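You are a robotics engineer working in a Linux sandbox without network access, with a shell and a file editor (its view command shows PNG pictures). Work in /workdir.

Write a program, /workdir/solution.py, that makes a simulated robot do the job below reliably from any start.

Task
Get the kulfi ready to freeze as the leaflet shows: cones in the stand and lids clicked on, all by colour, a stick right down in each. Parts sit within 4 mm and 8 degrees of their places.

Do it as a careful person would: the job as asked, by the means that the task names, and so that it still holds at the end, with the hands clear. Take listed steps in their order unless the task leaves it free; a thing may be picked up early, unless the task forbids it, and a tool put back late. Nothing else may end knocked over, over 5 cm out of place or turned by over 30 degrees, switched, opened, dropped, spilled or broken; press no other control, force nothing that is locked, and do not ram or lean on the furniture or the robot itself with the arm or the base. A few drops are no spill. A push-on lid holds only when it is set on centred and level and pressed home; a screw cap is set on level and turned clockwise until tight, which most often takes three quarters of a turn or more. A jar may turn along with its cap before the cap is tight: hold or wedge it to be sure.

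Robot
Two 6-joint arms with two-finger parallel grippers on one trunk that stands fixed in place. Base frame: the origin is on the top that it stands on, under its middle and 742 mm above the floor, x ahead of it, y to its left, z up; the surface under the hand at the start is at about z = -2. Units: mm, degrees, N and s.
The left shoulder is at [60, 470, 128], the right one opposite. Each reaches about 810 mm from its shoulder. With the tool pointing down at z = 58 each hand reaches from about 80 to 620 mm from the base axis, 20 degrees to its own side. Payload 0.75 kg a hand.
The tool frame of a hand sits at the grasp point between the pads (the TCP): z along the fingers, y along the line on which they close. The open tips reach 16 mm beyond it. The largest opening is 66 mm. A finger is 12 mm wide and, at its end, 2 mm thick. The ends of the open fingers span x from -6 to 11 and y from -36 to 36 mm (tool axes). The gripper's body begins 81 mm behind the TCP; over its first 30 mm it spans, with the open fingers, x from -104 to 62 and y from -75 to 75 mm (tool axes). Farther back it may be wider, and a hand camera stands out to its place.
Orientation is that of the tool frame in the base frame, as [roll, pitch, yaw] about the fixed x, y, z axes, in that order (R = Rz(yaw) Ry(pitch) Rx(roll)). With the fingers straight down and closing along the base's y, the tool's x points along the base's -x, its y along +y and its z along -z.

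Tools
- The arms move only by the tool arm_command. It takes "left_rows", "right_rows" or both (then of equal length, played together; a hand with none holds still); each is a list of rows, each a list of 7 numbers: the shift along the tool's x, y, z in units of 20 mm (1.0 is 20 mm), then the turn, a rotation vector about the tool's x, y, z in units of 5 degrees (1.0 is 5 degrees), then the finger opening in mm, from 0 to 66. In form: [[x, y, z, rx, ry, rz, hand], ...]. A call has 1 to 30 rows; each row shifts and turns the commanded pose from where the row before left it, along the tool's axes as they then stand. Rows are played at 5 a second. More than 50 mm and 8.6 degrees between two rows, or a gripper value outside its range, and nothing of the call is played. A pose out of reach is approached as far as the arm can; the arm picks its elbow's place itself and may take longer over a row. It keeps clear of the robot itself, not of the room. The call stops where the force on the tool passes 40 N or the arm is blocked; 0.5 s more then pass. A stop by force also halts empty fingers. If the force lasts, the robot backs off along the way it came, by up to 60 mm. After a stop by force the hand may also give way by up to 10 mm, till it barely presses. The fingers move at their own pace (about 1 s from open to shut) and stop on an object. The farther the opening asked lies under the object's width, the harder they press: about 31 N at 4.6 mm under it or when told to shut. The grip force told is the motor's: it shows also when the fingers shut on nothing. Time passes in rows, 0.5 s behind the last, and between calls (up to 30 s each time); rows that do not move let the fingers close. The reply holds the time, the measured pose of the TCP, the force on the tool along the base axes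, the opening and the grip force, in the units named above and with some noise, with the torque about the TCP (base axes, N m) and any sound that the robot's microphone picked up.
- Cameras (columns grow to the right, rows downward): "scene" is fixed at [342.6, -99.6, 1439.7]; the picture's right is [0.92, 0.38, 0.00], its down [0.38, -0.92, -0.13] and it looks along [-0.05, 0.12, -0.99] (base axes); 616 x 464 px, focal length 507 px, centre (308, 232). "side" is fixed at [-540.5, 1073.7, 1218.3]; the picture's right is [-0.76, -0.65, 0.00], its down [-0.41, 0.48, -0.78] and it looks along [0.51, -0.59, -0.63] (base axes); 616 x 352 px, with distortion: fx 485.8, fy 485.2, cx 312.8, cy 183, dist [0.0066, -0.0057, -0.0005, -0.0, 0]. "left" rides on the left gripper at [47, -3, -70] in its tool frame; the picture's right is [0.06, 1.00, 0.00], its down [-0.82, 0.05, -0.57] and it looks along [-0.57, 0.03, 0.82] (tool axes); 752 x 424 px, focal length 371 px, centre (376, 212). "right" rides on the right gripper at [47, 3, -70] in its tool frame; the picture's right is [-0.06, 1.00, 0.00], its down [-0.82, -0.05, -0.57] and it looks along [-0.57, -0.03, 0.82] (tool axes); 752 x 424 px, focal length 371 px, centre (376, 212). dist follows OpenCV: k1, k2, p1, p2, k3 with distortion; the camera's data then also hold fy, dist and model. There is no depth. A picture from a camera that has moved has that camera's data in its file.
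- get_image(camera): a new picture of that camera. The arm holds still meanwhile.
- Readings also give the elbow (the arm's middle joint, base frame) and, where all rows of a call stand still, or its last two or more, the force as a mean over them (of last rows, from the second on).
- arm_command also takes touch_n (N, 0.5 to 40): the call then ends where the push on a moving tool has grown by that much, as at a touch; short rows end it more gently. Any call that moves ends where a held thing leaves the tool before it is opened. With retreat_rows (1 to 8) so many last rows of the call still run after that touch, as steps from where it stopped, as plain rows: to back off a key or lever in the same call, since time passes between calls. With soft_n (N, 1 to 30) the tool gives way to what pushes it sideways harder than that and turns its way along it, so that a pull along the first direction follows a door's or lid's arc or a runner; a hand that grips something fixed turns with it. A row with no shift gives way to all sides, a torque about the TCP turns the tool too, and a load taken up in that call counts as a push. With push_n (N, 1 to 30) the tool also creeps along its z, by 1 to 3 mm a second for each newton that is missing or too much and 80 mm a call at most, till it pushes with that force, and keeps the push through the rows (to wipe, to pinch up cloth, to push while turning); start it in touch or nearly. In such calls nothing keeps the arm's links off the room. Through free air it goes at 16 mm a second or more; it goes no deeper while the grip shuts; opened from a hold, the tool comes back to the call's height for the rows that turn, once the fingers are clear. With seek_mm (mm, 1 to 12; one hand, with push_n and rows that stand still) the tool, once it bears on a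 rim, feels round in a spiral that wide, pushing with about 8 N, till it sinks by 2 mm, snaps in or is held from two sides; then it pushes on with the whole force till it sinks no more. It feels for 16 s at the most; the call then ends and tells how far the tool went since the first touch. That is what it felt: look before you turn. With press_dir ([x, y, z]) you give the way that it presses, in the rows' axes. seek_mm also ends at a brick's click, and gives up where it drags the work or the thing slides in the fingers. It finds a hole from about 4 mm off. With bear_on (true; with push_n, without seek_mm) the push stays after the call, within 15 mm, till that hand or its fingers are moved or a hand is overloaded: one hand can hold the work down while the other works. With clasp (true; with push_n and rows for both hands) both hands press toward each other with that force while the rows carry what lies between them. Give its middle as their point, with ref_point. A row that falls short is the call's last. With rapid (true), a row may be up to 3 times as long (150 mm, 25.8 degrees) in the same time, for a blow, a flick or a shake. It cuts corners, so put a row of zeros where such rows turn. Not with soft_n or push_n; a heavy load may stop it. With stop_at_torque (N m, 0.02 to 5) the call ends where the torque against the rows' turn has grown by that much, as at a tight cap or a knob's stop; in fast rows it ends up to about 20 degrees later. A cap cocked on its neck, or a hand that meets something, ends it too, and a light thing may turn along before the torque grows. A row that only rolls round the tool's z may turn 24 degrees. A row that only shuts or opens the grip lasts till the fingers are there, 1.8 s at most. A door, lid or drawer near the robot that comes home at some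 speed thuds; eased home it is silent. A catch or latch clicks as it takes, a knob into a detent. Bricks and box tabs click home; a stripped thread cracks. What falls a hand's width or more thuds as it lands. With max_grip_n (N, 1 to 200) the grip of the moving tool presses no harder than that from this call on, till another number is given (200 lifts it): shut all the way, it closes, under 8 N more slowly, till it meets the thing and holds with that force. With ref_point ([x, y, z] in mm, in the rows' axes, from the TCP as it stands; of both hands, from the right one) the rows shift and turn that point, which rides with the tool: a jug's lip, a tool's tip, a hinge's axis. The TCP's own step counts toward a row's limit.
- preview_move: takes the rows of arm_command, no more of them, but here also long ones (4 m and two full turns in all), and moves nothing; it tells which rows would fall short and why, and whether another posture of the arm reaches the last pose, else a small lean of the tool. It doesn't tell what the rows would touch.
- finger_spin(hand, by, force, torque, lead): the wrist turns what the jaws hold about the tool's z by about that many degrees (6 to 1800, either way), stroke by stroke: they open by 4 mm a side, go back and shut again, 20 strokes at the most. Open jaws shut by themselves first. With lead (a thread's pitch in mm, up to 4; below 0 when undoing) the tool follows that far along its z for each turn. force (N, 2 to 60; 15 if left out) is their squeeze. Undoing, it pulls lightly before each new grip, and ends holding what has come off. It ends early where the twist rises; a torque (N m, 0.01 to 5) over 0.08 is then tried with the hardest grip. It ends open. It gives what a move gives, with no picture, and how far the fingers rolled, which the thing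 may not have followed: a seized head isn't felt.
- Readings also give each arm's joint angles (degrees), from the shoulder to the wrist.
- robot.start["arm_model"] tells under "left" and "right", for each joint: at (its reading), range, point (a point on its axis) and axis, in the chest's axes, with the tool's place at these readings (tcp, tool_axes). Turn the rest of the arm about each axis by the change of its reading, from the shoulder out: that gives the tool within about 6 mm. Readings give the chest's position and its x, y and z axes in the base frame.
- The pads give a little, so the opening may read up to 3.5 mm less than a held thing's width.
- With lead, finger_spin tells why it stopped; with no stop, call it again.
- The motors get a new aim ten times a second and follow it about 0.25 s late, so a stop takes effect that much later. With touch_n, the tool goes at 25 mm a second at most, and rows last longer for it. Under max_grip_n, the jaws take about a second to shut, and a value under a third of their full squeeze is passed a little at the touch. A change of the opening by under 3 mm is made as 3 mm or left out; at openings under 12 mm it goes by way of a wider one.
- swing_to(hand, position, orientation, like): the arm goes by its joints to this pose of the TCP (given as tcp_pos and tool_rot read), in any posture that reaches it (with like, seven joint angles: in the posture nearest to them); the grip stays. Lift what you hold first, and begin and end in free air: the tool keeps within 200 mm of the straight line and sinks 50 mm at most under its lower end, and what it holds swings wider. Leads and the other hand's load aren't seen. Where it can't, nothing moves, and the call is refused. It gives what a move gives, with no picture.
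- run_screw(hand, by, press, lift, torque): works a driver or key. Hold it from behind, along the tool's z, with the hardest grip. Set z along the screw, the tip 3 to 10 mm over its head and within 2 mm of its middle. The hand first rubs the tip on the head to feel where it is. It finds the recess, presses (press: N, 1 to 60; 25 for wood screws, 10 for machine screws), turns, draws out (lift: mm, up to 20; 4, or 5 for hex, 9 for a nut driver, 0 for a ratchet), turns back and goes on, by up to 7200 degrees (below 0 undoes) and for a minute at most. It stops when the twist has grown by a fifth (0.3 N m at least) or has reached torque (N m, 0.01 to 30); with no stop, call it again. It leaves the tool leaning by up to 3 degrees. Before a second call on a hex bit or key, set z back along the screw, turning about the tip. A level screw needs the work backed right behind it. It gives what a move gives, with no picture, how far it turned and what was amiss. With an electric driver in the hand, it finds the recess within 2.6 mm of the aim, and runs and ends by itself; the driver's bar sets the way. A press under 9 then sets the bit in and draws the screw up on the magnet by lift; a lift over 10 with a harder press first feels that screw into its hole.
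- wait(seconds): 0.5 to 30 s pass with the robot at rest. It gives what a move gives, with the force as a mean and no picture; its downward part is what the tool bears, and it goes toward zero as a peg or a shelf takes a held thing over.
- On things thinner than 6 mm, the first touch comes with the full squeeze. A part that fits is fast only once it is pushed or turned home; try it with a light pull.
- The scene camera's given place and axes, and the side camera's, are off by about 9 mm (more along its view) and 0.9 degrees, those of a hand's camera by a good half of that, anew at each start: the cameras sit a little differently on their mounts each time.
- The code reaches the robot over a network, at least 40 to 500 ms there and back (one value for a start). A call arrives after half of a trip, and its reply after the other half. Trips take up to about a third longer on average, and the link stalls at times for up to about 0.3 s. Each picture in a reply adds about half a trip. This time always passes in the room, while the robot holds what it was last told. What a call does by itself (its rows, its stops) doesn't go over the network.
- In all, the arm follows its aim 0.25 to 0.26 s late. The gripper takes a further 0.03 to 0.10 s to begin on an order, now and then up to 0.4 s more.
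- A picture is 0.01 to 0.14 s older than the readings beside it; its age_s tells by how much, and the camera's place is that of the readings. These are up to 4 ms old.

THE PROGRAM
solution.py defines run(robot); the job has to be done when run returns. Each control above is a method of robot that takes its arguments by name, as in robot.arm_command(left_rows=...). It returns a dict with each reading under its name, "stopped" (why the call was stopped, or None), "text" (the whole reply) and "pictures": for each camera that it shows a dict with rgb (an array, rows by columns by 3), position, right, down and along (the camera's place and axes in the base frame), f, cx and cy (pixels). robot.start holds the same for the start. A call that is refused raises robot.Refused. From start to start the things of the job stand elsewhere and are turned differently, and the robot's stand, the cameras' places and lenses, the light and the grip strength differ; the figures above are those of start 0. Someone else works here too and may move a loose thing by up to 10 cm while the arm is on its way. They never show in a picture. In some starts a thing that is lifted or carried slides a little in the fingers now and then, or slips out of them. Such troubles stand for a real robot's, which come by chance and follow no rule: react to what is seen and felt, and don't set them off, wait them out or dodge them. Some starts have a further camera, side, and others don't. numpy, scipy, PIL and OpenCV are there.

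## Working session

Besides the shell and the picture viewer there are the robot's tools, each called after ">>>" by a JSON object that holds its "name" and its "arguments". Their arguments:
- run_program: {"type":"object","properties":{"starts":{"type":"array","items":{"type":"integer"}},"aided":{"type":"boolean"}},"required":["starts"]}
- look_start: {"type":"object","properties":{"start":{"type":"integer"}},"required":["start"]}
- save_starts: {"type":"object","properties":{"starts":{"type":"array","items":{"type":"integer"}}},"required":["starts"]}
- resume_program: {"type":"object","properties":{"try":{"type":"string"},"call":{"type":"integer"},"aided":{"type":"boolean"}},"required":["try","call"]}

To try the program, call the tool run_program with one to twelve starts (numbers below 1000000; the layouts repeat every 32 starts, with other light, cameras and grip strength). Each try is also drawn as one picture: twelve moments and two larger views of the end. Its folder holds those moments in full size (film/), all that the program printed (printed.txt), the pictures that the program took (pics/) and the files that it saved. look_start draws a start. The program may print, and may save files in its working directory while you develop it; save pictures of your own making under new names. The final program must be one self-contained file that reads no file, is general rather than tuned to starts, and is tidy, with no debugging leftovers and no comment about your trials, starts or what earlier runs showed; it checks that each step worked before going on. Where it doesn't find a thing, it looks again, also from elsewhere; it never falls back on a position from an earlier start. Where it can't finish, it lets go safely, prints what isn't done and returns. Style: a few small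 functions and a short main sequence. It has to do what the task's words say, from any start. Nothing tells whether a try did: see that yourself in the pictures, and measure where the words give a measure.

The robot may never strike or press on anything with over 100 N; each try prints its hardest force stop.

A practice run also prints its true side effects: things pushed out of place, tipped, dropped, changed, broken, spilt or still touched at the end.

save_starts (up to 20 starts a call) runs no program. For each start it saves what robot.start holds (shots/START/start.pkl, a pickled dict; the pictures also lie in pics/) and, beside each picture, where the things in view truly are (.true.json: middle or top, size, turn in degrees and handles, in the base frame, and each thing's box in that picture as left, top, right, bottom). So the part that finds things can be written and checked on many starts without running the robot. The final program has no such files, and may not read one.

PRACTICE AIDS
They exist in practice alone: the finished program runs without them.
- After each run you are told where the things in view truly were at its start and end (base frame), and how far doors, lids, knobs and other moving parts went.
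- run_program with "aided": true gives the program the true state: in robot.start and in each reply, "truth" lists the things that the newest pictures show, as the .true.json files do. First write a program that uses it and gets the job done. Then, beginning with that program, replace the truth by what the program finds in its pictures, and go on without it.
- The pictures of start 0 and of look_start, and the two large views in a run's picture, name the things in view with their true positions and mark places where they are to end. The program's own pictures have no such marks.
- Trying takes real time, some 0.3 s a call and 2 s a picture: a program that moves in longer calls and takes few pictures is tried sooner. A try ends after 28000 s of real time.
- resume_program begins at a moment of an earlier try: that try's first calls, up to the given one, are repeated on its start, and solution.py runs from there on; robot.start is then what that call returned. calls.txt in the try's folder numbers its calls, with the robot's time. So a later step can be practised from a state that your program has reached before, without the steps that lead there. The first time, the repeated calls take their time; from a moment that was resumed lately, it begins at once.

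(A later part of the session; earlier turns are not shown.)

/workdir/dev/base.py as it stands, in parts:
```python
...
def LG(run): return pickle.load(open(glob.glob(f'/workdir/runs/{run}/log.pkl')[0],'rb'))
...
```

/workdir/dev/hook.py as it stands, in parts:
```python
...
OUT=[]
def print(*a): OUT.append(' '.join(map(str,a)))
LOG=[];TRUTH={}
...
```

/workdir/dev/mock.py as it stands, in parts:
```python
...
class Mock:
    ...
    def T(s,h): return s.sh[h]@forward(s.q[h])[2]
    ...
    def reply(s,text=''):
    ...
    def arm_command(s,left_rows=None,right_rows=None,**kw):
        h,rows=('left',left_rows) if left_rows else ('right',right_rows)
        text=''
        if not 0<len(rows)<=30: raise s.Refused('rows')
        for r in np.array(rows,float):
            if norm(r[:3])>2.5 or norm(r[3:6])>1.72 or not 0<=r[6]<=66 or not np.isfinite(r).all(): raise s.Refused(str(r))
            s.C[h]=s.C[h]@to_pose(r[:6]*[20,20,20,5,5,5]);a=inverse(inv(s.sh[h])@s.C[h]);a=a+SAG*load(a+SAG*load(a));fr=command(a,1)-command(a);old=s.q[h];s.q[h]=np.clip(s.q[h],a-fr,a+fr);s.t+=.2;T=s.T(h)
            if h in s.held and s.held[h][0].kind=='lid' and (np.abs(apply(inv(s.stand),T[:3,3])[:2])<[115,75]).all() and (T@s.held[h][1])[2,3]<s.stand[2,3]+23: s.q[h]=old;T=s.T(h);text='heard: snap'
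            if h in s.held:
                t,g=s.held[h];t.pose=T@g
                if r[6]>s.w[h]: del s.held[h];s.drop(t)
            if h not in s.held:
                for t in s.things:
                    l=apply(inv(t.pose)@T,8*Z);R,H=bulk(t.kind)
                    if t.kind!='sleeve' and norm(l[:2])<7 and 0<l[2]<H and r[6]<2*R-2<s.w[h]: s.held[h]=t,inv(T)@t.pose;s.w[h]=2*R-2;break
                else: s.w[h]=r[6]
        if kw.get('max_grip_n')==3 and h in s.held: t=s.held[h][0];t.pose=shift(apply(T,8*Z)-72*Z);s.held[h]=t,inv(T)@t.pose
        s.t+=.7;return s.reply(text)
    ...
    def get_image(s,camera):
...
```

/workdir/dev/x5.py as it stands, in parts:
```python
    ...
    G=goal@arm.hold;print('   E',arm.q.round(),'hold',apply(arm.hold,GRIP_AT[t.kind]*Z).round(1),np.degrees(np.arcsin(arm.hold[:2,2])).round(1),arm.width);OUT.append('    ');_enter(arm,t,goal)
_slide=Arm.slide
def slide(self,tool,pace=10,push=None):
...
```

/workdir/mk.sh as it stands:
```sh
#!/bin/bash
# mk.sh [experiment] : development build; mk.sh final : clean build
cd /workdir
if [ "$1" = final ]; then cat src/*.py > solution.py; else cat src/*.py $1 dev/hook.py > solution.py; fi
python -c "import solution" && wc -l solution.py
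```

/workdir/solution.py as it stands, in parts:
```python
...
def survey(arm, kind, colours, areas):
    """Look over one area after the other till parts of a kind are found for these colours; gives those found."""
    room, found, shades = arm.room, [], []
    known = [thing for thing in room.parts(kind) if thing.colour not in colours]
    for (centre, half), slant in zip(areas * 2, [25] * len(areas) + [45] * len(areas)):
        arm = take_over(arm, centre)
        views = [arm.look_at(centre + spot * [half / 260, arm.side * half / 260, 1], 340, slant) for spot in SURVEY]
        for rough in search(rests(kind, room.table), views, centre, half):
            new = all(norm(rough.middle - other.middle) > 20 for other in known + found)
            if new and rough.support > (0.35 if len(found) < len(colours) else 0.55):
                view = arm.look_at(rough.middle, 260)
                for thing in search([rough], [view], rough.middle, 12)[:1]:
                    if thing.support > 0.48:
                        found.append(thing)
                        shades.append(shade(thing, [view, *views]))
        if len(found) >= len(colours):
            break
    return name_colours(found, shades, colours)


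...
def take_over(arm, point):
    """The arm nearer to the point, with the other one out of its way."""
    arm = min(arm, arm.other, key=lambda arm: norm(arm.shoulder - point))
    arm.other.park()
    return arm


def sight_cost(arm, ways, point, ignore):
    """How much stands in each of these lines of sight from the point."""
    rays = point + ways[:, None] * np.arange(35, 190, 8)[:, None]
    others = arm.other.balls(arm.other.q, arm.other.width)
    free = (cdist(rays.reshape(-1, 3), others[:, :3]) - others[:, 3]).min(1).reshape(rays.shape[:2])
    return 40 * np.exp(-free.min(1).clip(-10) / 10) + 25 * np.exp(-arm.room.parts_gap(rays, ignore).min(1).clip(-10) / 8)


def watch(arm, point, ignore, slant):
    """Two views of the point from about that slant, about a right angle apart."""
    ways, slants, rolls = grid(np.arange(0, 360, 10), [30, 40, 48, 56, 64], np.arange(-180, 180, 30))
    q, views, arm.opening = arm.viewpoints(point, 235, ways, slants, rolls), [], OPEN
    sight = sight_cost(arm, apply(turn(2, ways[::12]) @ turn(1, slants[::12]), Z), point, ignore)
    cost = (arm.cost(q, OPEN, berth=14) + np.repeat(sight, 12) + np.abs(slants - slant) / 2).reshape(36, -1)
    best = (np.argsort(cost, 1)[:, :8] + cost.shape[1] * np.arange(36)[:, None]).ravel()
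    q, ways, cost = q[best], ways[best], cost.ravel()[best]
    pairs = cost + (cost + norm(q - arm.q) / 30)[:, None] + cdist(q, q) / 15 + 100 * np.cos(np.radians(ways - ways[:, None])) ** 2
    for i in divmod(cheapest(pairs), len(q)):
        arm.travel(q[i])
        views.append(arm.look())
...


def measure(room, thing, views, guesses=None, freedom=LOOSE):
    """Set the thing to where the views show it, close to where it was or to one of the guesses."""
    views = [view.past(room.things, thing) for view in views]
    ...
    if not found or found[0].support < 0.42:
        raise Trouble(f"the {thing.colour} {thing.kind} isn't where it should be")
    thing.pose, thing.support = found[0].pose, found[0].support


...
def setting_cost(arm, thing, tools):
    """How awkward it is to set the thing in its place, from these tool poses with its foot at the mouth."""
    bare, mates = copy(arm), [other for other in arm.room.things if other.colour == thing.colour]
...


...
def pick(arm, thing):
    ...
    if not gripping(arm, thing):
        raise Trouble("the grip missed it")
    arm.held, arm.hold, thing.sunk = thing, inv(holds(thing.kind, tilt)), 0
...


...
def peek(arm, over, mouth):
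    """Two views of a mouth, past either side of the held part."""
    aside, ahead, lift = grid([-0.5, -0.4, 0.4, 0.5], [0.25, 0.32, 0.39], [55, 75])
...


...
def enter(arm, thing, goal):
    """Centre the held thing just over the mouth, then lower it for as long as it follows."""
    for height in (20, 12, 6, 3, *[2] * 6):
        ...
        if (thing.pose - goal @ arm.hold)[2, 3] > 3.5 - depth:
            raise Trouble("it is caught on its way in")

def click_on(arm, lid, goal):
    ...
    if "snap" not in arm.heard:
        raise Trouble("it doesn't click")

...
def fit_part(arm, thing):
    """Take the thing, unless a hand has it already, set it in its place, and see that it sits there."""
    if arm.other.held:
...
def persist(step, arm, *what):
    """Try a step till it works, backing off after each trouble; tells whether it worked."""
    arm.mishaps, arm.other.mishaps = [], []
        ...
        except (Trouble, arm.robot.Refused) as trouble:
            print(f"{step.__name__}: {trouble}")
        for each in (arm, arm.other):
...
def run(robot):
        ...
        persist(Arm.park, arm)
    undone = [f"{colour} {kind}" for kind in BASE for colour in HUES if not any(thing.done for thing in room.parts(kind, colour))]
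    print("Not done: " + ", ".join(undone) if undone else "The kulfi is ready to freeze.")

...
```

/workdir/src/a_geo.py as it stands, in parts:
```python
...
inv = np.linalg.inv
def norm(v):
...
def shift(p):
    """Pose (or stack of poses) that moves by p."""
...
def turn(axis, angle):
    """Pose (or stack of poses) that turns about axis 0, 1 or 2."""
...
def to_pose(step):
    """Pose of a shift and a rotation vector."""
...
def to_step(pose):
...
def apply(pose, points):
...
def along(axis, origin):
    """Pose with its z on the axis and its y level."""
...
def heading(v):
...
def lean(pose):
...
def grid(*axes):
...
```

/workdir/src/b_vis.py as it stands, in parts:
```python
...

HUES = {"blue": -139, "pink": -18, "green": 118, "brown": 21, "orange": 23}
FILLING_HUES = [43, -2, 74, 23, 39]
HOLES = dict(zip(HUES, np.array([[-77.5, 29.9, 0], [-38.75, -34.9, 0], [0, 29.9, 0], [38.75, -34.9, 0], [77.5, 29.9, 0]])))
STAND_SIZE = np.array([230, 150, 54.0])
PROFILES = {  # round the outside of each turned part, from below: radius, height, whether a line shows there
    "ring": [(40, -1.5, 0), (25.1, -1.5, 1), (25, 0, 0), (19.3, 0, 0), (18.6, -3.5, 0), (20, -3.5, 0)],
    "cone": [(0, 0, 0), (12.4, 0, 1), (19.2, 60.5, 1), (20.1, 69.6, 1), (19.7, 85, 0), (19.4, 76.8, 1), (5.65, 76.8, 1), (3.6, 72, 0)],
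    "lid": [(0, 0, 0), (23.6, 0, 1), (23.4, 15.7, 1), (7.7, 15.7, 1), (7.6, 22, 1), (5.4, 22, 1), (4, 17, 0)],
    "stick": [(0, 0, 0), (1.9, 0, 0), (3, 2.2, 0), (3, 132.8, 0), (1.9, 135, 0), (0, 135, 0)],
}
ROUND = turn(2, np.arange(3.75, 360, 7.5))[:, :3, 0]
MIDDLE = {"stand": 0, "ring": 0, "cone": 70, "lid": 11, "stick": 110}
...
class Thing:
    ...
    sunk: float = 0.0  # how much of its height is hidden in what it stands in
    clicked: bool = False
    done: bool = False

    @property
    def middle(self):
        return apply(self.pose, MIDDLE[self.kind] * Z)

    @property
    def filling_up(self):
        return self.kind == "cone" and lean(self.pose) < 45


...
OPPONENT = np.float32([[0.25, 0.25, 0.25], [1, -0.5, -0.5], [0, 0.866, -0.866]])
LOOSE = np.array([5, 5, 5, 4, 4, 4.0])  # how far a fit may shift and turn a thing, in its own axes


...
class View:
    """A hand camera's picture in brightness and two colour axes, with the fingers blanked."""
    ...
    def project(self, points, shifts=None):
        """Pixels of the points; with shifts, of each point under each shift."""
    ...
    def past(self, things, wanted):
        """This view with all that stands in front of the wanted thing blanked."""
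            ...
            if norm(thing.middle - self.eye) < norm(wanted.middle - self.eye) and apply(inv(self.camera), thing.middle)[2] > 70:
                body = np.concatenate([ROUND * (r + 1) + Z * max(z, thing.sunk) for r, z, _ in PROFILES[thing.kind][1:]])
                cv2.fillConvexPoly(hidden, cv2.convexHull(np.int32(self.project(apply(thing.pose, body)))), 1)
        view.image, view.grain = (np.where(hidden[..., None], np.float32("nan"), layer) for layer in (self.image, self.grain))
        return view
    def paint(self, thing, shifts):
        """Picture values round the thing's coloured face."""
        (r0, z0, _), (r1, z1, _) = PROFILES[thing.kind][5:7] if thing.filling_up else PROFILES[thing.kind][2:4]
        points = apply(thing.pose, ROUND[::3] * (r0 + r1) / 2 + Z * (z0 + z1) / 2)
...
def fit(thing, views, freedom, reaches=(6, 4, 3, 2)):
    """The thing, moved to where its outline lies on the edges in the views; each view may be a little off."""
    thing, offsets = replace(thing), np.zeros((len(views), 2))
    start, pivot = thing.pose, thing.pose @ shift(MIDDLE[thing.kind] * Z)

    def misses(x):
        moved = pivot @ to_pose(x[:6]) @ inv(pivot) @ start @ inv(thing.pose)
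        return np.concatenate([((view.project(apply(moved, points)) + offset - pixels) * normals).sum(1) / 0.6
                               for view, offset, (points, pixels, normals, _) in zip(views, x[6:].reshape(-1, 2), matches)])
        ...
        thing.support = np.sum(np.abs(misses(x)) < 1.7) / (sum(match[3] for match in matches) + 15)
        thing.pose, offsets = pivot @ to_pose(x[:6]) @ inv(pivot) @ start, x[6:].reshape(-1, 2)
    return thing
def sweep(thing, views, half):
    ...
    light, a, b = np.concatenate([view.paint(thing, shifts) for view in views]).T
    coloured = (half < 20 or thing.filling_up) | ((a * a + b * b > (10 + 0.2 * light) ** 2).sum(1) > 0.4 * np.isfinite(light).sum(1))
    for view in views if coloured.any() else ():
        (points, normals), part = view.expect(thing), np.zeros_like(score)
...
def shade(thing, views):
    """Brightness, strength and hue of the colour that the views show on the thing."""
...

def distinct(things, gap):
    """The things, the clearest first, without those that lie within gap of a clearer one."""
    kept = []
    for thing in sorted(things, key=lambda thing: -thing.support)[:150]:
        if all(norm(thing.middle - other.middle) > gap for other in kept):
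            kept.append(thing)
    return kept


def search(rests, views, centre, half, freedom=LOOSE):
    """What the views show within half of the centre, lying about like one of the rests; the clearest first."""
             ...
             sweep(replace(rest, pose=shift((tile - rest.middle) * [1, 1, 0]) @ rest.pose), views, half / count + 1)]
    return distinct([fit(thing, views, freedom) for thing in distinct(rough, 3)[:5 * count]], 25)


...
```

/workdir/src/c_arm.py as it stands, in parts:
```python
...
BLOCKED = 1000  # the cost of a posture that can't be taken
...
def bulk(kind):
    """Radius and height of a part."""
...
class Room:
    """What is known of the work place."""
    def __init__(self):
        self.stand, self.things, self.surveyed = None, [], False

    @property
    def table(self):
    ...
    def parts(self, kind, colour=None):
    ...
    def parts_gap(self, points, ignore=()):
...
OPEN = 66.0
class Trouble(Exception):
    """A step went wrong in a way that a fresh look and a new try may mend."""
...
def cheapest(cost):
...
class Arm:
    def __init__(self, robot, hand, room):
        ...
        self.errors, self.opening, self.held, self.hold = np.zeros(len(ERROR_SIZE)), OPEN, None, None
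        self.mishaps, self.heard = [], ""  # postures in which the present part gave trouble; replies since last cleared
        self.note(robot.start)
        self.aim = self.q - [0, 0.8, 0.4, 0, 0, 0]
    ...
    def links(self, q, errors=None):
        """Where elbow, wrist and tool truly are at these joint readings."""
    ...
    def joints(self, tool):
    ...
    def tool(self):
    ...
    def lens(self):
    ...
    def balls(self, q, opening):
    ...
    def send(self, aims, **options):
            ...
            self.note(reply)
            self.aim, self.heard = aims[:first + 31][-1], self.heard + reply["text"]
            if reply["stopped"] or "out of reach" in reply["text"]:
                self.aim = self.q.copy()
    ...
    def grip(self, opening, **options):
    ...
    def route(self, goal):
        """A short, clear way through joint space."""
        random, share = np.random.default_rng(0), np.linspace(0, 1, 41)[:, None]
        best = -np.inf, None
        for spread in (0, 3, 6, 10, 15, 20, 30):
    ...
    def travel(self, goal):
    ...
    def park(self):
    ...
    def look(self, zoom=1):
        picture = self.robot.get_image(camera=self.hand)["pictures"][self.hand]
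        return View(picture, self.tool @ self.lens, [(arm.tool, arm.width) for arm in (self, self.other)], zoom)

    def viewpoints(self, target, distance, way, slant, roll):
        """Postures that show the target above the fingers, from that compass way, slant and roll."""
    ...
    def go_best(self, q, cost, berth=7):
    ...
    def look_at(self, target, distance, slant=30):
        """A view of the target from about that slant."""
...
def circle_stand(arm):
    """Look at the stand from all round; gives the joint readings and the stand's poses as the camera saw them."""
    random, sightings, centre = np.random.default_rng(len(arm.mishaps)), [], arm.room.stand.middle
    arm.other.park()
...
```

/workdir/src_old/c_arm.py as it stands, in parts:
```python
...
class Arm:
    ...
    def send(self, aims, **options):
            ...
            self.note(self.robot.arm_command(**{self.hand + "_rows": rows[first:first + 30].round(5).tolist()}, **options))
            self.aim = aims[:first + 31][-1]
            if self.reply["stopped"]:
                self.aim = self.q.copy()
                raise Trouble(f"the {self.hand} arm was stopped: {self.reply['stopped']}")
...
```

```bash
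cd /workdir && rm -rf src_old && cp -r src src_old && python - <<'E'
def sub(path,*pairs):
    s=open(path).read()
    for a,b in pairs:
        assert s.count(a)==1,(path,a,s.count(a))
        s=s.replace(a,b)
    open(path,'w').write(s)
sub('src/b_vis.py',
('''HUES = {"blue": -139, "pink": -18, "green": 118, "brown": 21, "orange": 23}
FILLING_HUES = [43, -2, 74, 23, 39]
''','''HUES = {"blue": -139, "pink": -15, "green": 114, "brown": 22, "orange": 24}
WOOD_HUE = 36
'''),
('''    clicked: bool = False
''',''),
('''    @property
    def filling_up(self):
        return self.kind == "cone" and lean(self.pose) < 45
''','''    @property
    def upright(self):
        return lean(self.pose) < 45

    @property
    def surface(self):
        return apply(self.pose, np.concatenate([ROUND * r + Z * max(z, self.sunk) for r, z, _ in PROFILES[self.kind][1:]]))
'''),
('''                body = np.concatenate([ROUND * (r + 1) + Z * max(z, thing.sunk) for r, z, _ in PROFILES[thing.kind][1:]])
                cv2.fillConvexPoly(hidden, cv2.convexHull(np.int32(self.project(apply(thing.pose, body)))), 1)
''','''                cv2.fillConvexPoly(hidden, cv2.convexHull(np.int32(self.project(thing.surface))), 1)
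        hidden = cv2.dilate(hidden, np.ones((3, 3), np.uint8))
'''),
('''PROFILES[thing.kind][5:7] if thing.filling_up else PROFILES[thing.kind][2:4]''','''PROFILES[thing.kind][2:4]'''),
('''        moved = pivot @ to_pose(x[:6]) @ inv(pivot) @ start @ inv(thing.pose)
''','''        moved = posed(x) @ inv(thing.pose)
'''),
('''    start, pivot = thing.pose, thing.pose @ shift(MIDDLE[thing.kind] * Z)

''','''    start, pivot = thing.pose, shift(MIDDLE[thing.kind] * Z)

    def posed(x):
        return shift(x[:3]) @ start @ pivot @ to_pose([0, 0, 0, *x[3:6]]) @ inv(pivot)

'''),
('''pivot @ to_pose(x[:6]) @ inv(pivot) @ start, x[6:]''','''posed(x), x[6:]'''),
('''LOOSE = np.array([5, 5, 5, 4, 4, 4.0])  # how far a fit may shift and turn a thing, in its own axes
''','''LOOSE = np.array([5, 5, 5, 4, 4, 4.0])  # how far a fit may shift a thing, and turn it about its own axes
LEVEL = np.array([3, 3, 0.2, 0.2, 0.2, 0])
'''),
('''    coloured = (half < 20 or thing.filling_up) | ((a * a + b * b > (10 + 0.2 * light) ** 2).sum(1) > 0.4 * np.isfinite(light).sum(1))
''','''    coloured = (a * a + b * b > (10 + 0.2 * light) ** 2).sum(1) > 0.4 * np.isfinite(light).sum(1)
    coloured |= half < 20 or (thing.kind == "cone" and thing.upright)
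'''))
sub('src/c_arm.py',
('''        self.stand, self.things, self.surveyed = None, [], False
''','''        self.stand, self.things, self.surveyed = None, [], False
        self.heard, self.random = "", np.random.default_rng(0)  # heard: all replies during the present step
'''),
('''        self.mishaps, self.heard = [], ""  # postures in which the present part gave trouble; replies since last cleared
''','''        self.mishaps, self.tries = [], 0  # postures in which the present step gave trouble; tries with the present grip
'''),
('''            self.aim, self.heard = aims[:first + 31][-1], self.heard + reply["text"]
''','''            self.aim = aims[:first + 31][-1]
            self.room.heard += reply["text"]
'''),
('''        random, share = np.random.default_rng(0), np.linspace(0, 1, 41)[:, None]
''','''        random, share = self.room.random, np.linspace(0, 1, 41)[:, None]
'''),
('''np.random.default_rng(len(arm.mishaps)), []''','''arm.room.random, []'''),
('''        picture = self.robot.get_image(camera=self.hand)["pictures"][self.hand]
        return View(picture, self.tool''','''        reply = self.robot.get_image(camera=self.hand)
        self.room.heard += reply["text"]
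        return View(reply["pictures"][self.hand], self.tool'''))
E
cat > src/d_job.py <<'E'


# ---------------------------------------------------------------- finding the parts

BOARD, SLEEVE = 10, 32  # how thick tray and board are, and how deep the sticks stand in their sleeves
LIES = {  # how a part may lie: the height of its foot, its lean, and the steps in which to try its heading
    "cone": [(0, 0, 360), (12.2, 84.5, 12)],
    "lid": [(0, 0, 360), (7.5, 18, 60)],
    "stick": [(0, 0, 360), (3, 90, 8)],
}


def lies(kind):
    return np.concatenate([shift(height * Z) @ turn(2, np.arange(0, 360, step)) @ turn(1, tilt) for height, tilt, step in LIES[kind]])


def rests(room, kind):
    """A part in each way in which it may be found: on table, tray or board, and once work has begun also on the stand."""
    sleeved = [Thing(kind, None, shift((room.table + BOARD) * Z), sunk=SLEEVE)] * (kind == "stick")
    levels = [0, BOARD, STAND_SIZE[2]] if room.surveyed else [] if sleeved else [0, BOARD]
    loose = [Thing(kind, None, shift((room.table + level) * Z) @ pose) for level in levels for pose in lies(kind)]
    return sleeved + [thing for thing in loose if not (sleeved and thing.upright)]


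def take_over(arm, point):
    """The arm nearer to the point, with the other one out of its way."""
    arm = min(arm, arm.other, key=lambda arm: norm(arm.shoulder - point))
    arm.other.park()
    return arm


def scan(arm, centre, half):
    """Views that between them show every spot within half of the centre."""
    ticks, random = np.linspace(-half, half, 11), arm.room.random
    spots = centre + np.c_[*grid(ticks, ticks, 40)]
    q = arm.viewpoints(random.choice(spots, 2000), *random.uniform([300, 0, 5, -90], [380, 360, 40, 90], (2000, 4)).T)
    x, y, z = np.moveaxis(apply(inv(arm.links(q)[2] @ arm.lens), spots), -1, 0)
    over_fingers = y < np.where(np.abs(x) < 0.25 * z, 0.2, -0.2) * z
    shown = over_fingers & (y > -0.5 * z) & (np.abs(x) < 0.9 * z) & (x * x + y * y + z * z < 500 ** 2)
    cost, worth, views = arm.cost(q, berth=14), np.ones(len(spots)), []
    for _ in range(half // 30):
        best = cheapest(cost + norm(q - arm.q) / 20 - 100 * np.log(shown @ worth + 0.1))
        arm.travel(q[best])
        views.append(arm.look())
        worth[shown[best]] /= 4
    return views


def name_colours(sighted, colours):
    """Give each colour to the thing that suits it best; of the two alike in hue, orange is brighter and stronger."""
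    costs = np.zeros((len(sighted), len(colours)))
    for (i, (thing, (light, strength, hue))), (k, colour) in product(enumerate(sighted), enumerate(colours)):
        off = abs((hue - (WOOD_HUE if thing.kind == "stick" else HUES[colour]) + 180) % 360 - 180)
        vivid = (light + strength) * ((colour == "orange") - (colour == "brown")) * (thing.kind != "stick")
        costs[i, k] = BLOCKED if off > 28 else off / 8 - vivid / 30 - 15 * thing.support
    return [replace(sighted[i][0], colour=colours[k]) for i, k in zip(*linear_sum_assignment(costs)) if costs[i, k] < BLOCKED]


def survey(arm, kind, colours, areas):
    """Look over one area after the other till parts of a kind are found for these colours; gives those found."""
    room, sighted, named = arm.room, [], []
    known = [thing for thing in room.things if thing.colour not in colours]

    def new(thing, support):
        apart = all(norm(thing.middle - other.middle) > 25 for other in known)
        return apart and thing.support > support and thing.surface[:, 2].min() > room.table - 9

    for centre, half in areas:
        arm = take_over(arm, centre)
        views = scan(arm, centre, half)
        for rough in search(rests(room, kind), views, centre, half)[:12]:
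            if new(rough, 0.35 if len(named) < len(colours) else 0.55):
                view = arm.look_at(rough.middle, 260, 35)
                for thing in search([rough], [view], rough.middle, 12, LEVEL)[:1]:
                    if new(thing, 0.48):
                        known.append(thing)
                        sighted.append((thing, shade(thing, [view, *views])))
                        named = name_colours(sighted, colours)
        if len(named) == len(colours):
            break
    return named


def halves(side):
    """The halves of the table, that side first and last."""
    return [(np.array([330, 270 * y, 0]), 270) for y in (side, -side, side)]


def find_parts(arm, kind):
    arm.room.things += survey(arm, kind, [*HUES], halves(1 if kind == "cone" else -1))


def sight_cost(arm, ways, point, ignore):
    """How much stands in each of these lines of sight from the point."""
    rays = point + ways[:, None] * np.arange(35, 190, 8)[:, None]
    others = arm.other.balls(arm.other.q, arm.other.width)
    free = (cdist(rays.reshape(-1, 3), others[:, :3]) - others[:, 3]).min(1).reshape(rays.shape[:2])
    return 40 * np.exp(-free.min(1).clip(-10) / 10) + 25 * np.exp(-arm.room.parts_gap(rays, ignore).min(1).clip(-10) / 8)


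def watch(arm, point, ignore, slant):
    """Two views of the point from about that slant, about a right angle apart."""
    ways, slants, rolls = grid(np.arange(0, 360, 10), [30, 40, 48, 56, 64], np.arange(-180, 180, 30))
    q, views, arm.opening = arm.viewpoints(point, 235, ways, slants, rolls), [], OPEN
    sight = sight_cost(arm, apply(turn(2, ways[::12]) @ turn(1, slants[::12]), Z), point, ignore)
    cost = (arm.cost(q, OPEN, berth=14) + np.repeat(sight, 12) + np.abs(slants - slant) / 2).reshape(36, -1)
    best = (np.argsort(cost, 1)[:, :8] + cost.shape[1] * np.arange(36)[:, None]).ravel()
    q, ways, cost = q[best], ways[best], cost.ravel()[best]
    pairs = cost + (cost + norm(q - arm.q) / 30)[:, None] + cdist(q, q) / 15 + 100 * np.cos(np.radians(ways - ways[:, None])) ** 2
    for i in divmod(cheapest(pairs), len(q)):
        arm.travel(q[i])
        views.append(arm.look())
    return views


def measure(room, thing, views, freedom, guesses=(), least=0.42):
    """Set the thing to where the views show it, close to where it was or to one of the guesses."""
    views = [view.past(room.things, thing) for view in views]
    guesses = [replace(thing, pose=shift(rise * freedom[2] * Z) @ pose)
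               for pose in [thing.pose, *guesses] for rise in np.linspace(-1.6, 1.6, 5)]
    found = search(guesses, views, thing.middle, 12, freedom)
    if not found or found[0].support < least:
        raise Trouble(f"the {thing.colour} {thing.kind} isn't where it should be")
    thing.pose, thing.support = found[0].pose, found[0].support


def measure_hold(arm, views, swing=30):
    """See how the held thing lies in the hand; it may have slid, and swung by so much between the pads."""
    swung = arm.tool @ shift(PAD * Z) @ turn(1, np.arange(-swing, swing + 1, 3)) @ shift(-PAD * Z) @ arm.hold
    measure(arm.room, arm.held, views, np.array([5, 5, 5, 0.7, 5, 0]), swung, 0.55)
    arm.hold = inv(arm.tool) @ arm.held.pose


def locate(arm, thing):
    """Look closely at the thing; if it has gone, search for it before giving in."""
    room, arm = arm.room, take_over(arm, thing.middle)
    views = watch(arm, thing.middle, [thing], 45)
    try:
        measure(room, thing, views, LOOSE, [shift(thing.middle - MIDDLE[thing.kind] * Z)] if thing.upright else ())
    except Trouble:
        for found in survey(arm, thing.kind, [thing.colour], [(thing.middle * [1, 1, 0], 150), *halves(arm.side)]):
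            thing.pose, thing.sunk = found.pose, found.sunk
        raise


# ---------------------------------------------------------------- taking a part

PAD, TIP = 8, 16  # the middle of the grip and the fingertips lie so far beyond the TCP
GRIP_AT = {"cone": 72, "lid": 11.5, "stick": 120}  # height of the grip on the part
GAPE = {"cone": 62, "lid": 66, "stick": 30}
SQUEEZE = {"cone": 200, "lid": 10, "stick": 200}
TILT = {"cone": -12, "lid": 12, "stick": -12}  # the hand's lean at which its camera sees the part best
BASE = {"cone": "ring", "lid": "cone", "stick": "lid"}  # what each part is set in or on
STROKE = {"cone": 46.5, "lid": 12, "stick": 91}  # how far its foot goes down from the mouth of that base
HOVER = 25
TILTS, SPINS = np.arange(-180, 180, 5), np.arange(0, 360, 15)


def base_of(room, thing):
    return room.parts(BASE[thing.kind], thing.colour)[0]


def mouth_of(base):
    return apply(base.pose, bulk(base.kind)[1] * Z)


def mates_of(room, thing):
    """The thing and all that it is to stand in."""
    return [other for other in room.things if other is thing or other.done and other.colour == thing.colour]


def holds(height, tilt, spin):
    """Tool poses in the frame of a part that is gripped at that height."""
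    return shift(np.multiply.outer(height, Z)) @ turn(2, spin) @ turn(1, 180 + tilt) @ shift(-PAD * Z)


def lowest_tip(tools):
    """The lowest point of the line midway between the fingertips."""
    return apply(tools, TIP * Z) - 6 * tools[..., :3, 0] * np.sign(tools[..., 2:3, 0].round(3))


def setting_cost(arm, thing, tools):
    """How awkward it is to set the thing in its place, from these tool poses with its foot at the mouth."""
    bare = copy(arm)
    bare.held = None
    low, high = (arm.joints(shift(height * Z) @ tools) for height in (-STROKE[thing.kind], HOVER))
    stretched = np.maximum(60 - high[:, 2], 0)
    return stretched + sum(bare.cost(q, GAPE[thing.kind] - 8, mates_of(arm.room, thing)) for q in (low, high))


def grips(arm, thing):
    """Ways to hold the thing, and how awkward each will be later; a lying cone is best held where it can swing."""
    if thing.kind == "cone" and not thing.upright:
        down, tilt, spin = grid([0, 30, 55], TILTS, SPINS)
        return holds(GRIP_AT["cone"] - down, tilt, spin), np.abs(tilt + 78) / 2 + 200 * (down > 0)
    tilt, spin = grid(TILTS, SPINS)
    tools = holds(GRIP_AT[thing.kind], tilt, spin)
    later = setting_cost(arm, thing, shift(mouth_of(base_of(arm.room, thing))) @ tools).reshape(len(TILTS), -1).min(1)
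    return tools, np.repeat(later.clip(0, 300), len(SPINS)) + 0.8 * np.abs(tilt - TILT[thing.kind])


def choose_grasp(arm, thing, lift):
    """The tool pose in which the thing is best taken, the fingertips at most just touching what it lies on."""
    tools, cost = grips(arm, thing)
    takes = along(thing.pose[:3, 2], thing.pose[:3, 3]) @ tools
    takes[:, 2, 3] += np.maximum(thing.surface[:, 2].min() - 2 - lowest_tip(takes)[:, 2], 0)
    for poses in (takes, takes @ shift(-60 * Z), shift(lift * Z) @ takes):
        cost += arm.cost(arm.joints(poses), GAPE[thing.kind], [thing])
    failed_at = sum(np.exp(-norm((takes - arm.links(q)[2])[:, :3, 3]) / 20) for q in arm.mishaps[-3:])
    return takes[cheapest(cost + 300 * takes[:, 2, 1] ** 2 + 150 * failed_at)]


def gripping(arm, thing):
    """Whether the fingers stand as far apart as the thing is thick where they are."""
    height = apply(inv(thing.pose) @ arm.tool, PAD * Z)[2]
    radius = np.interp(height, [0, 70], [12.4, 20.1]) if thing.kind == "cone" else bulk(thing.kind)[0]
    return abs(arm.width + 1.5 - 2 * radius) < (2.5 if thing.kind == "stick" else 5.5)


def go_aside(arm, tools, cost):
    """Go down at a free spot of the table near the robot, in the best of these tool poses about that spot."""
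    x, y, i = grid([110, 150], arm.side * np.arange(120, 321, 40), np.arange(len(tools)))
    spots = np.c_[x, y, 0 * x + arm.room.table]
    tools, crowded = shift(spots) @ tools[i], 200 * np.exp(-arm.room.parts_gap(spots, [arm.held]) / 30)
    above = arm.joints(shift(40 * Z) @ tools)
    best = cheapest(cost[i] + crowded + arm.cost(arm.joints(tools)) + arm.cost(above) + norm(above - arm.q) / 20)
    arm.travel(above[best])
    arm.slide(tools[best], push=0)


def swing_upright(arm):
    """Ease the grip on a cone bit by bit, just over the table, till it hangs; the hand leans on, as it stops short."""
    for force in (7, 5, 4, 3):
        go_aside(arm, holds(GRIP_AT["cone"] + 15, TILT["cone"] + 15, SPINS), 0 * SPINS)
        for squeeze in (force, SQUEEZE["cone"]):
            arm.grip(0, max_grip_n=squeeze)
        measure_hold(arm, [arm.look(0.5)], 120)
        if -38 < heading(arm.hold[[2, 0], 2] * [-1, 1]) < 30:
            break
    arm.slide(shift(50 * Z) @ arm.tool)


def pick(arm, thing):
    lift, spot = max(50, thing.sunk + 18) if thing.upright else 70, GRIP_AT[thing.kind] * Z
    take, before = choose_grasp(arm, thing, lift), apply(thing.pose, spot)
    arm.travel(arm.joints(take @ shift(-60 * Z)))
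    measure(arm.room, thing, [arm.look()], LEVEL)
    take, arm.opening = shift(apply(thing.pose, spot) - before) @ take, GAPE[thing.kind]
    for back in (36, 20):
        arm.slide(take @ shift(-back * Z))
    arm.slide(take, 7, push=0)
    arm.grip(0, max_grip_n=SQUEEZE[thing.kind])
    if not gripping(arm, thing):
        raise Trouble("the grip missed it")
    hold = inv(take) @ thing.pose
    arm.held, arm.hold, arm.tries, thing.sunk = thing, hold @ turn(2, heading(hold[1, :3]) - 90), 0, 0
    arm.slide(shift(lift * Z) @ arm.tool)
    if thing.kind == "cone" and not thing.upright and norm(apply(hold, spot) - PAD * Z) < 15:
        swing_upright(arm)


# ---------------------------------------------------------------- setting a part in its place

LID_TOP, PRESS_GAPE = 15.7, 26


def peek(arm, over, mouth):
    """Two views of a mouth, past either side of the held part."""
    aside, ahead, lift = grid([-0.55, -0.47, -0.4, 0.4, 0.47, 0.55], [0.2, 0.27, 0.34], [55, 75])
    tools, rays, views = shift(np.outer(lift, Z)) @ over, np.c_[-ahead, aside, np.ones(len(aside))] @ over[:3, :3].T, []
    eyes = apply(tools, arm.lens[:3, 3]) - mouth
    q = arm.joints(shift(rays * eyes[:, 2:] / np.minimum(rays[:, 2:], -0.3) - eyes) @ tools)
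    for side in (-0.47, 0.47):
        arm.go_best(q, 100 * np.abs(aside - side) + 50 * np.abs(ahead - 0.27) + lift / 5)
        views.append(arm.look())
    return views


def line_up(arm, thing, goal):
    """Bring the held thing over its base and measure both; gives the corrected tool pose for its foot at the mouth."""
    room, base, stick = arm.room, base_of(arm.room, thing), thing.kind == "stick"
    if not stick:
        measure(room, base, peek(arm, goal, mouth_of(base)), LEVEL)
    arm.travel(arm.joints(shift(HOVER * Z) @ goal))
    views = watch(arm.other, mouth_of(base) + 15 * Z, [thing, base], 56) if stick else [arm.look(0.5)]
    if stick:
        measure(room, base, views, LOOSE)
    measure_hold(arm, views)
    goals = shift(mouth_of(base)) @ turn(2, np.arange(0, 360, 0.5)) @ inv(arm.hold)
    turns = norm(to_step(inv(arm.tool) @ goals)[:, 3:])
    if turns.min() > 12 or setting_cost(arm, thing, goals[[turns.argmin()]]) >= BLOCKED:
        raise Trouble("it has shifted in the hand")
    return goals[turns.argmin()]


def enter(arm, thing, goal):
    """Centre the held thing just over the mouth, then lower it for as long as it follows."""
    for height in (20, 12, 6, 3, *[2] * 6):
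        arm.slide(shift(height * Z) @ goal, 5)
        if height < 4 and norm((thing.pose - goal @ arm.hold)[:2, 3]) < 0.6:
            break
    stroke = STROKE[thing.kind]
    for depth in [6, stroke] if thing.kind == "lid" else [10, 25, stroke - 8, stroke + 0.5]:
        arm.slide(shift(-depth * Z) @ goal, 9, push=0)
        if (thing.pose - goal @ arm.hold)[2, 3] > 4.5 - depth:
            raise Trouble("it is caught on its way in")


def let_go(arm):
    arm.grip(GAPE[arm.held.kind] - 8, max_grip_n=200)
    arm.held = None
    arm.slide(arm.tool @ shift(-60 * Z))


def set_aside(arm):
    """Put the held thing down on a free spot, as upright as the grip allows."""
    poses = np.concatenate([shift((height + 1) * Z) @ turn(2, SPINS) @ turn(1, tilt) @ turn(2, roll)
                            for height, tilt, _ in LIES[arm.held.kind] for roll in (0, 180)])
    go_aside(arm, poses @ inv(arm.hold), lean(poses))
    let_go(arm)


def put(arm, thing):
    """Set the held thing in its place, or aside for a new grip if this one won't do."""
    arm.other.park()
    goals = shift(mouth_of(base_of(arm.room, thing))) @ turn(2, np.arange(0, 360, 5)) @ inv(arm.hold)
    cost = setting_cost(arm, thing, goals) + norm(arm.joints(goals) - arm.q) / 40
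    arm.tries += 1
    if cost.min() >= BLOCKED or arm.tries > 4:
        return set_aside(arm)
    enter(arm, thing, line_up(arm, thing, goals[cost.argmin()]))
    thing.sunk = 0 if thing.kind == "lid" else STROKE[thing.kind] + 2
    let_go(arm)


def clicked(room, thing):
    return thing.kind == "lid" and "snap" in room.heard


def click_on(arm, lid):
    """Press the lid with the fingertips on either side of its boss, harder and harder till it clicks."""
    room, (tilt, spin) = arm.room, grid(np.arange(-24, 25, 4), SPINS)
    tools = holds(0, tilt, spin)
    tools = shift(apply(lid.pose, LID_TOP * Z) - lowest_tip(tools)) @ tools
    low, high = arm.joints(tools), arm.joints(shift(30 * Z) @ tools)
    cost = sum(arm.cost(q, PRESS_GAPE, mates_of(room, lid)) for q in (low, high)) + np.maximum(60 - high[:, 2], 0)
    best, arm.opening = cheapest(cost + np.abs(tilt)), PRESS_GAPE
    arm.travel(high[best])
    for height in (18, 10, 5):
        arm.slide(shift(height * Z) @ tools[best], 5)
    for force in (0, 12, 20, 28, 34, 40, 46):
        if not clicked(room, lid):
            arm.slide(shift(-2 * Z) @ tools[best], push=force)
    arm.slide(shift(-2 * Z) @ tools[best], push=0)
    arm.slide(shift(40 * Z) @ tools[best])
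    if not clicked(room, lid):
        raise Trouble("it doesn't click")


def in_place(arm, thing):
    """Look whether the thing sits in its place; a lid that has clicked does."""
    if clicked(arm.room, thing):
        return True
    locate(arm, thing)
    off = thing.pose[:3, 3] + STROKE[thing.kind] * Z - mouth_of(base_of(arm.room, thing))
    return norm(off[:2]) < 9 and abs(off[2]) < 5 and lean(thing.pose) < (6 if thing.kind == "lid" else 3.5)


def fit_part(arm, thing):
    """Take the thing, unless a hand has it already, set it in its place, and see that it sits there."""
    if not (arm.held or arm.other.held or in_place(arm, thing)):
        pick(take_over(arm, thing.middle), thing)
    if arm.held or arm.other.held:
        put(arm if arm.held else arm.other, thing)
        if not in_place(arm, thing):
            raise Trouble("it isn't in its place yet")
    if thing.kind == "lid" and not clicked(arm.room, thing):
        click_on(take_over(arm, thing.middle), thing)
    thing.done = True


# ---------------------------------------------------------------- the job

def back_off(arm):
    """After trouble: keep hold only of a part that is still loose in the hand, and rise into free air."""
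    arm.grip(arm.opening, max_grip_n=SQUEEZE[arm.held.kind] if arm.held else 200)
    if not arm.held or not gripping(arm, arm.held) or clicked(arm.room, arm.held):
        arm.held = None
        arm.grip(max(arm.opening, min(arm.width + 20, OPEN)), max_grip_n=200)
    lifts = np.arange(0, 131, 10)
    tools = shift(np.outer(lifts, Z)) @ arm.tool
    arm.slide(tools[(arm.cost(arm.joints(tools)) + lifts / 4).argmin()])


def persist(step, arm, *what):
    """Try a step till it works, backing off after each trouble; tells whether it worked."""
    arm.mishaps, arm.other.mishaps, arm.room.heard = [], [], ""
    for _ in range(12):
        try:
            step(arm, *what)
            return True
        except (Trouble, arm.robot.Refused) as trouble:
            print(f"{step.__name__}: {trouble}")
        for each in (arm, arm.other):
            each.mishaps = [*each.mishaps[-3:], each.q]
            with suppress(Trouble, arm.robot.Refused):
                back_off(each)
    return False


def clear_hands(left):
    for arm in (left, left.other):
        if arm.held:
            set_aside(arm)
        arm.park()


def assemble(left):
    room = left.room
    for kind in BASE:
        persist(find_parts, left, kind)
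    room.surveyed = True
    for kind in BASE:
        far_first = 1 if kind == "cone" else -1
        for base in sorted(room.parts(BASE[kind]), key=lambda base: far_first * base.middle[1]):
            for thing in room.parts(kind, base.colour):
                if base.done and not persist(fit_part, left, thing) and not persist(clear_hands, left):
                    return


def run(robot):
    room = Room()
    left, right = Arm(robot, "left", room), Arm(robot, "right", room)
    left.other, right.other = right, left
    if persist(calibrate, left):
        assemble(left)
    persist(clear_hands, left)
    undone = [f"{colour} {kind}" for kind in BASE for colour in HUES if not any(thing.done for thing in room.parts(kind, colour))]
    print("Not done: " + ", ".join(undone) if undone else "The kulfi is ready to freeze.")
E
python - <<'E'
s=open('/workdir/dev/x5.py').read()
s=s[:s.index('_slide=Arm.slide')]+'''_click_on=click_on
def click_on(arm,t):
    global G
    G=apply(t.pose,LID_TOP*Z);OUT.append('   P '+arm.hand[0]);_click_on(arm,t)
_slide=Arm.slide
def slide(self,tool,pace=10,push=None):
    try: _slide(self,tool,pace,push)
    finally:
        w=traceback.extract_stack()[-2].name
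        if w in('enter','click_on'):
            d,z=((self.held.pose-G)[:3,3],(tool@self.hold-G)[2,3]) if w=='enter' else (apply(self.tool@inv(tool),lowest_tip(tool))-G,(lowest_tip(tool)-G)[2])
            OUT[-1]+=f" {z:.0f}{f'F{push}' if push else ''}:{norm(d[:2]):.1f},{d[2]:.1f}"+'*'*('snap' in LOG[-1]['r']['text'])+(f" lean {180-lean(tool):.0f}" if w!='enter' and z>30 else '')
        if w=='pick' and push==0: OUT[-1]+=f" miss{(self.tool-tool)[:3,3].round(1)}"
Arm.slide=slide
'''
open('/workdir/dev/x5.py','w').write(s)
s=open('/workdir/dev/mock.py').read()
a=s.index("            if h in s.held and s.held[h][0].kind=='lid'");b=s.index("            if h in s.held:\n")
s=s[:a]+"            if h not in s.held and r[6]==26 and apply(T,16*Z)[2]<s.stand[2,3]+36: s.q[h]=old;T=s.T(h);text='heard: snap'\n"+s[b:]
s=s.replace("kw.get('max_grip_n')==3","kw.get('max_grip_n')==5")
open('/workdir/dev/mock.py','w').write(s)
E
./mk.sh dev/x5.py && export OMP_NUM_THREADS=1 && (timeout 570 python dev/mock.py 8 & timeout 570 python dev/mock.py 10; wait)
```

```text
1198 solution.py
The kulfi is ready to freeze.
[728 1511s] cpu 132 real 132
Not done: green cone, green lid, green stick
[812 1777s] cpu 138 real 140
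```

```bash
cd /workdir && python dev/tro.py mock 8 10; head -12 runs/mock_start10/out.txt | cut -c1-170;  grep -A22 -m1 "cone green" runs/mock_start8/out.txt | cut -c1-170; grep -m2 "   P" runs/mock_start8/out.txt
```

```text
== 8 Not done: green cone, green lid, green s [812 1777s] cpu 138 real 140
233 cone green | grip missed it | ick cone [240] 0.81 [-0.3 0.2 -0.3] z -41.9 d[0.1 0.3 0.3] tilt 84/83.8 gr miss[ 0.1 -0.1 -0. ]
250 cone green | grip missed it | ick cone [257] 0.76 [-0.2 1.2 -0.3] z -41.9 d[-0.2 -0.1 0.2] tilt 84/83.6 gr miss[ 0. -0.1 0. ]
== 10 The kulfi is ready to freeze. [728 1511s] cpu 132 real 132
154 cone orange | it isn't in its place yet |  M locate cone [183, 185] 0.83 [-3.6 11.1 -0.8] z -53.8 d[-0. 0. 0.3] tilt 0/0.1 or
[62 133s] cal 28 [0.08 0.1  0.07 0.06 0.04 0.03] [0.25 0.29 0.3 ]
[92 205s] found cone bl0.81/bl or0.78/or br0.81/br gr0.80/gr pi0.80/pi
[124 280s] found lid pi0.77/pi or0.72/or br0.75/br bl0.74/bl gr0.77/gr
[154 349s] found stick bl0.84 pi0.83 gr0.85 br0.84 or0.84
[154 349s] cone orange 84 [405. 124.  12.]
   M locate cone [157, 159] 0.83 [ 0.   0.4 -0.6] z -41.2 d[ 0.1 -0.4 -0.2] tilt 84/84.1 or
   M pick cone [161] 0.7 [-0.1 -0.4  0.1] z -41.1 d[ 0.2  0.  -0.3] tilt 84/84.1 or miss[-0.1 -0.2 -0. ]
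   M measure_hold cone [171] 0.7 [ 0.2 -0.1 -0.2] z 23.7 d[ 0.   0.1 -0.1] tilt 83/82.7 or
   M measure_hold cone [176] 0.79 [ 0.7 -2.8 -2.2] z -38.8 d[-2.1  5.1  0.8] tilt 0/8.7 or
MOCK drop cone orange 197.2 9
   M locate cone [183, 185] 0.83 [-3.6 11.1 -0.8] z -53.8 d[-0.   0.   0.3] tilt 0/0.1 or
fit_part: it isn't in its place yet
[233 525s] cone green 84 [167. 406.  11.]
   M locate cone [236, 238] 0.87 [ 0.2 -0.2 -0.1] z -41.5 d[-0.2  0.5 -0. ] tilt 84/83.9 gr
   M pick cone [240] 0.81 [-0.3  0.2 -0.3] z -41.9 d[0.1 0.3 0.3] tilt 84/83.8 gr miss[ 0.1 -0.1 -0. ]
fit_part: the grip missed it
MOCK drop cone green 378.2 84
[250 561s] cone green 84 [167. 406.  11.]
   M locate cone [253, 255] 0.87 [ 0.6 -0.8  0.5] z -41.5 d[-0.4  1.  -0.2] tilt 84/83.7 gr
   M pick cone [257] 0.76 [-0.2  1.2 -0.3] z -41.9 d[-0.2 -0.1  0.2] tilt 84/83.6 gr miss[ 0.  -0.1  0. ]
fit_part: the grip missed it
MOCK drop cone green 378.2 84
[267 593s] cone green 84 [167. 407.  11.]
   M locate cone [271, 273] 0.85 [-0.2 -0.8 -0.2] z -41.8 d[-0.   0.7  0.2] tilt 84/83.9 gr
   M pick cone [275] 0.77 [-0.3  0.5  0.3] z -41.5 d[ 0.3  0.2 -0. ] tilt 84/83.8 gr miss[-0. -0. -0.]
fit_part: the grip missed it
MOCK drop cone green 378.2 84
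[285 631s] cone green 84 [167. 406.  11.]
   M locate cone [288, 290] 0.88 [ 0.3 -0.6 -0.3] z -41.8 d[-0.1  0.8  0.2] tilt 84/83.9 gr
   M pick cone [293] 0.77 [-0.3  0.7 -0.1] z -41.9 d[0.2 0.1 0.3] tilt 84/83.8 gr miss[ 0.1  0.  -0.1]
fit_part: the grip missed it
MOCK drop cone green 378.2 84
[303 671s] cone green 84 [167. 407.  11.]
   M locate cone [307, 309] 0.86 [ 0.3 -0.6  0.2] z -41.7 d[-0.1  0.7  0.1] tilt 84/83.9 gr
   M pick cone [311] 0.79 [-0.2  0.6 -0.3] z -42.0 d[0.1 0.1 0.4] tilt 84/83.8 gr miss[ 0.1 -0.1 -0. ]
   P l 18:0.0,18.1 10:0.0,10.1 5:0.0,5.0 -2:0.0,-2.0 -2F12:2.6,-4.7 -2F20:2.6,-4.7* -2:0.1,-2.0 40:0.1,40.3 lean 0
   P l 18:0.1,17.8 10:0.1,9.9 5:0.1,4.9 -2:0.1,-2.0 -2F12:2.5,-5.5 -2F20:2.5,-5.5* -2:0.1,-1.9 40:0.1,40.2 lean 0
```

```bash
cd /workdir/dev && export OMP_NUM_THREADS=1 && python show.py mock_start10 171 176 s1.1 && python - <<'E'
from base import *
L,F=LG('mock_start10')
for f in F:
    if 176 in f[0]: print(round(f[4],2),lean(f[5]).round(1),lean(f[3]).round(1),apply(f[3],70*Z))
E
```

```text
0.71 7.3 6.5 [110.22 119.18  76.05]
0.79 7.3 8.7 [110.4  118.9   75.81]
0.71 7.3 6.5 [110.23 119.2   76.06]
0.53 37.3 36.3 [111.7  113.47  68.48]
0.22 139.7 139.6 [107.7  127.28  85.81]
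```

View /tmp/m.png

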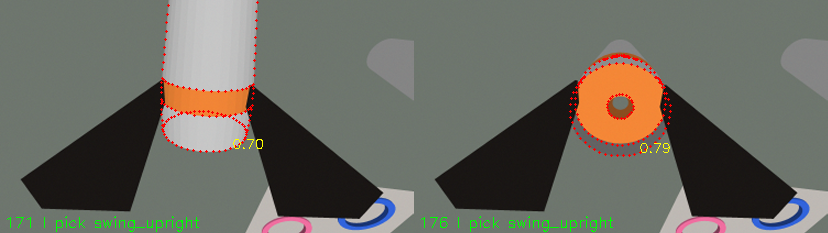

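```bash
cd /workdir && cat > dev/ed.py <<'E'
def sub(path,*pairs):
    path='/workdir/'+path;s=open(path).read()
    for a,b in pairs:
        assert s.count(a)==1,(path,a,s.count(a))
        s=s.replace(a,b)
    open(path,'w').write(s)
E
cd dev && python - <<'E'
from ed import sub
sub('src/b_vis.py',
('''def distinct(things, gap):
    """The things, the clearest first, without those that lie within gap of a clearer one."""
    kept = []
    for thing in sorted(things, key=lambda thing: -thing.support)[:150]:
        if all(norm(thing.middle - other.middle) > gap for other in kept):
            kept.append(thing)
    return kept
''','''def distinct(things, gap, lever=0):
    """The things, the clearest first, without those within gap of a clearer one, so far along their axes."""
    kept = {}
    for thing in sorted(things, key=lambda thing: -thing.support)[:300]:
        place = thing.middle + lever * thing.pose[:3, 2]
        if all(norm(place - other) > gap for other in kept.values()):
            kept[thing] = place
    return [*kept]
'''),
('''    return distinct([fit(thing, views, freedom) for thing in distinct(rough, 3)[:5 * count]], 25)
''','''    likely = distinct(rough, 3)[:5 * count] + distinct(rough, 3, -100)[1:6]
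    return distinct([fit(thing, views, freedom) for thing in likely], 25)
'''))
sub('src/d_job.py',('TILT["cone"] + 15, SPINS','TILT["cone"] + 8, SPINS'))
sub('dev/mock.py',("R,H=bulk(t.kind)\n","R,H=bulk(t.kind);R=np.interp(l[2],[0,70],[12.4,20.1]) if t.kind=='cone' else R\n"))
E
cd ..; ./mk.sh dev/x5.py && export OMP_NUM_THREADS=1 && (timeout 570 python dev/mock.py 8 & timeout 570 python dev/mock.py 10; wait); python dev/tro.py mock 8 10;grep -A14 -m1 "cone green" runs/mock_start8/out.txt | cut -c1-150
```

```text
1200 solution.py
The kulfi is ready to freeze.
[728 1517s] cpu 161 real 162
The kulfi is ready to freeze.
[749 1630s] cpu 165 real 167
== 8 The kulfi is ready to freeze. [749 1630s] cpu 165 real 167
232 cone green | it isn't in its place yet |  M locate cone [250, 252] 0.86 [ 0. -0.3 0.3] z -40.3 d[-0.3 0.5 -0.7] tilt 85/84.6 gr
669 stick brown | it has shifted in hand |  M measure_hold stick [683, 685] 0.86 [ 0.2 -0.3 -0.2] z 73.0 d[-0.1 0.4 -0.5] tilt 0/0.2 ku
== 10 The kulfi is ready to freeze. [728 1517s] cpu 161 real 162
154 cone orange | it isn't in its place yet |  M locate cone [183, 185] 0.84 [ 0. 0.1 -0.8] z -53.8 d[-0.1 0.1 0.3] tilt 0/0.0 or
[232 526s] cone green 84 [167. 406.  11.]
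   M locate cone [235, 237] 0.87 [ 0.3 -0.3 -0.1] z -41.4 d[-0.2  0.6 -0.1] tilt 84/83.9 gr
   M pick cone [239] 0.8 [-0.3  0.4 -0.3] z -41.8 d[0.1 0.2 0.2] tilt 84/83.8 gr miss[ 0.1 -0.2 -0. ]
MOCK drop cone green 244.8 85
   M locate cone [250, 252] 0.86 [ 0.  -0.3  0.3] z -40.3 d[-0.3  0.5 -0.7] tilt 85/84.6 gr
fit_part: it isn't in its place yet
[258 581s] cone green 85 [ 83. 258.  12.]
   M locate cone [262, 264] 0.84 [-0.4  0.3 -0. ] z -40.3 d[ 0.   0.2 -0.6] tilt 85/84.7 gr
   M pick cone [267] 0.72 [0.7 0.1 0.1] z -40.2 d[-0.7  0.2 -0.8] tilt 85/84.7 gr miss[ 0.3  0.  -0. ]
   M measure_hold cone [277] 0.67 [-0.1 -0.6 -0.5] z 21.0 d[ 0.1 -0.5  0.2] tilt 81/80.8 gr
   M measure_hold cone [282] 0.85 [-0.1 -1.3 -1. ] z -38.8 d[-0.5 -0.   0.3] tilt 0/0.1 gr
   M line_up ring [285, 287] 0.93 [-0.  -0.2 -0. ] z -0.0 lean 0.0
   M measure_hold cone [289] 0.78 [-0.  0.  0.] z 25.0 d[ 0.1 -0.  -0.5] tilt 0/0.0 gr
   E [-61.  41.  42.  -1.  93.  14.] hold [ 0.1 -0.   7.7] [-4.   0.1] 38.2
     20:0.2,20.2 12:0.1,12.1 6:0.2,5.9 3:0.2,3.1 -10:0.2,-10.1 -25:0.2,-25.1 -38:0.2,-38.6 -47:0.2,-47.1
```

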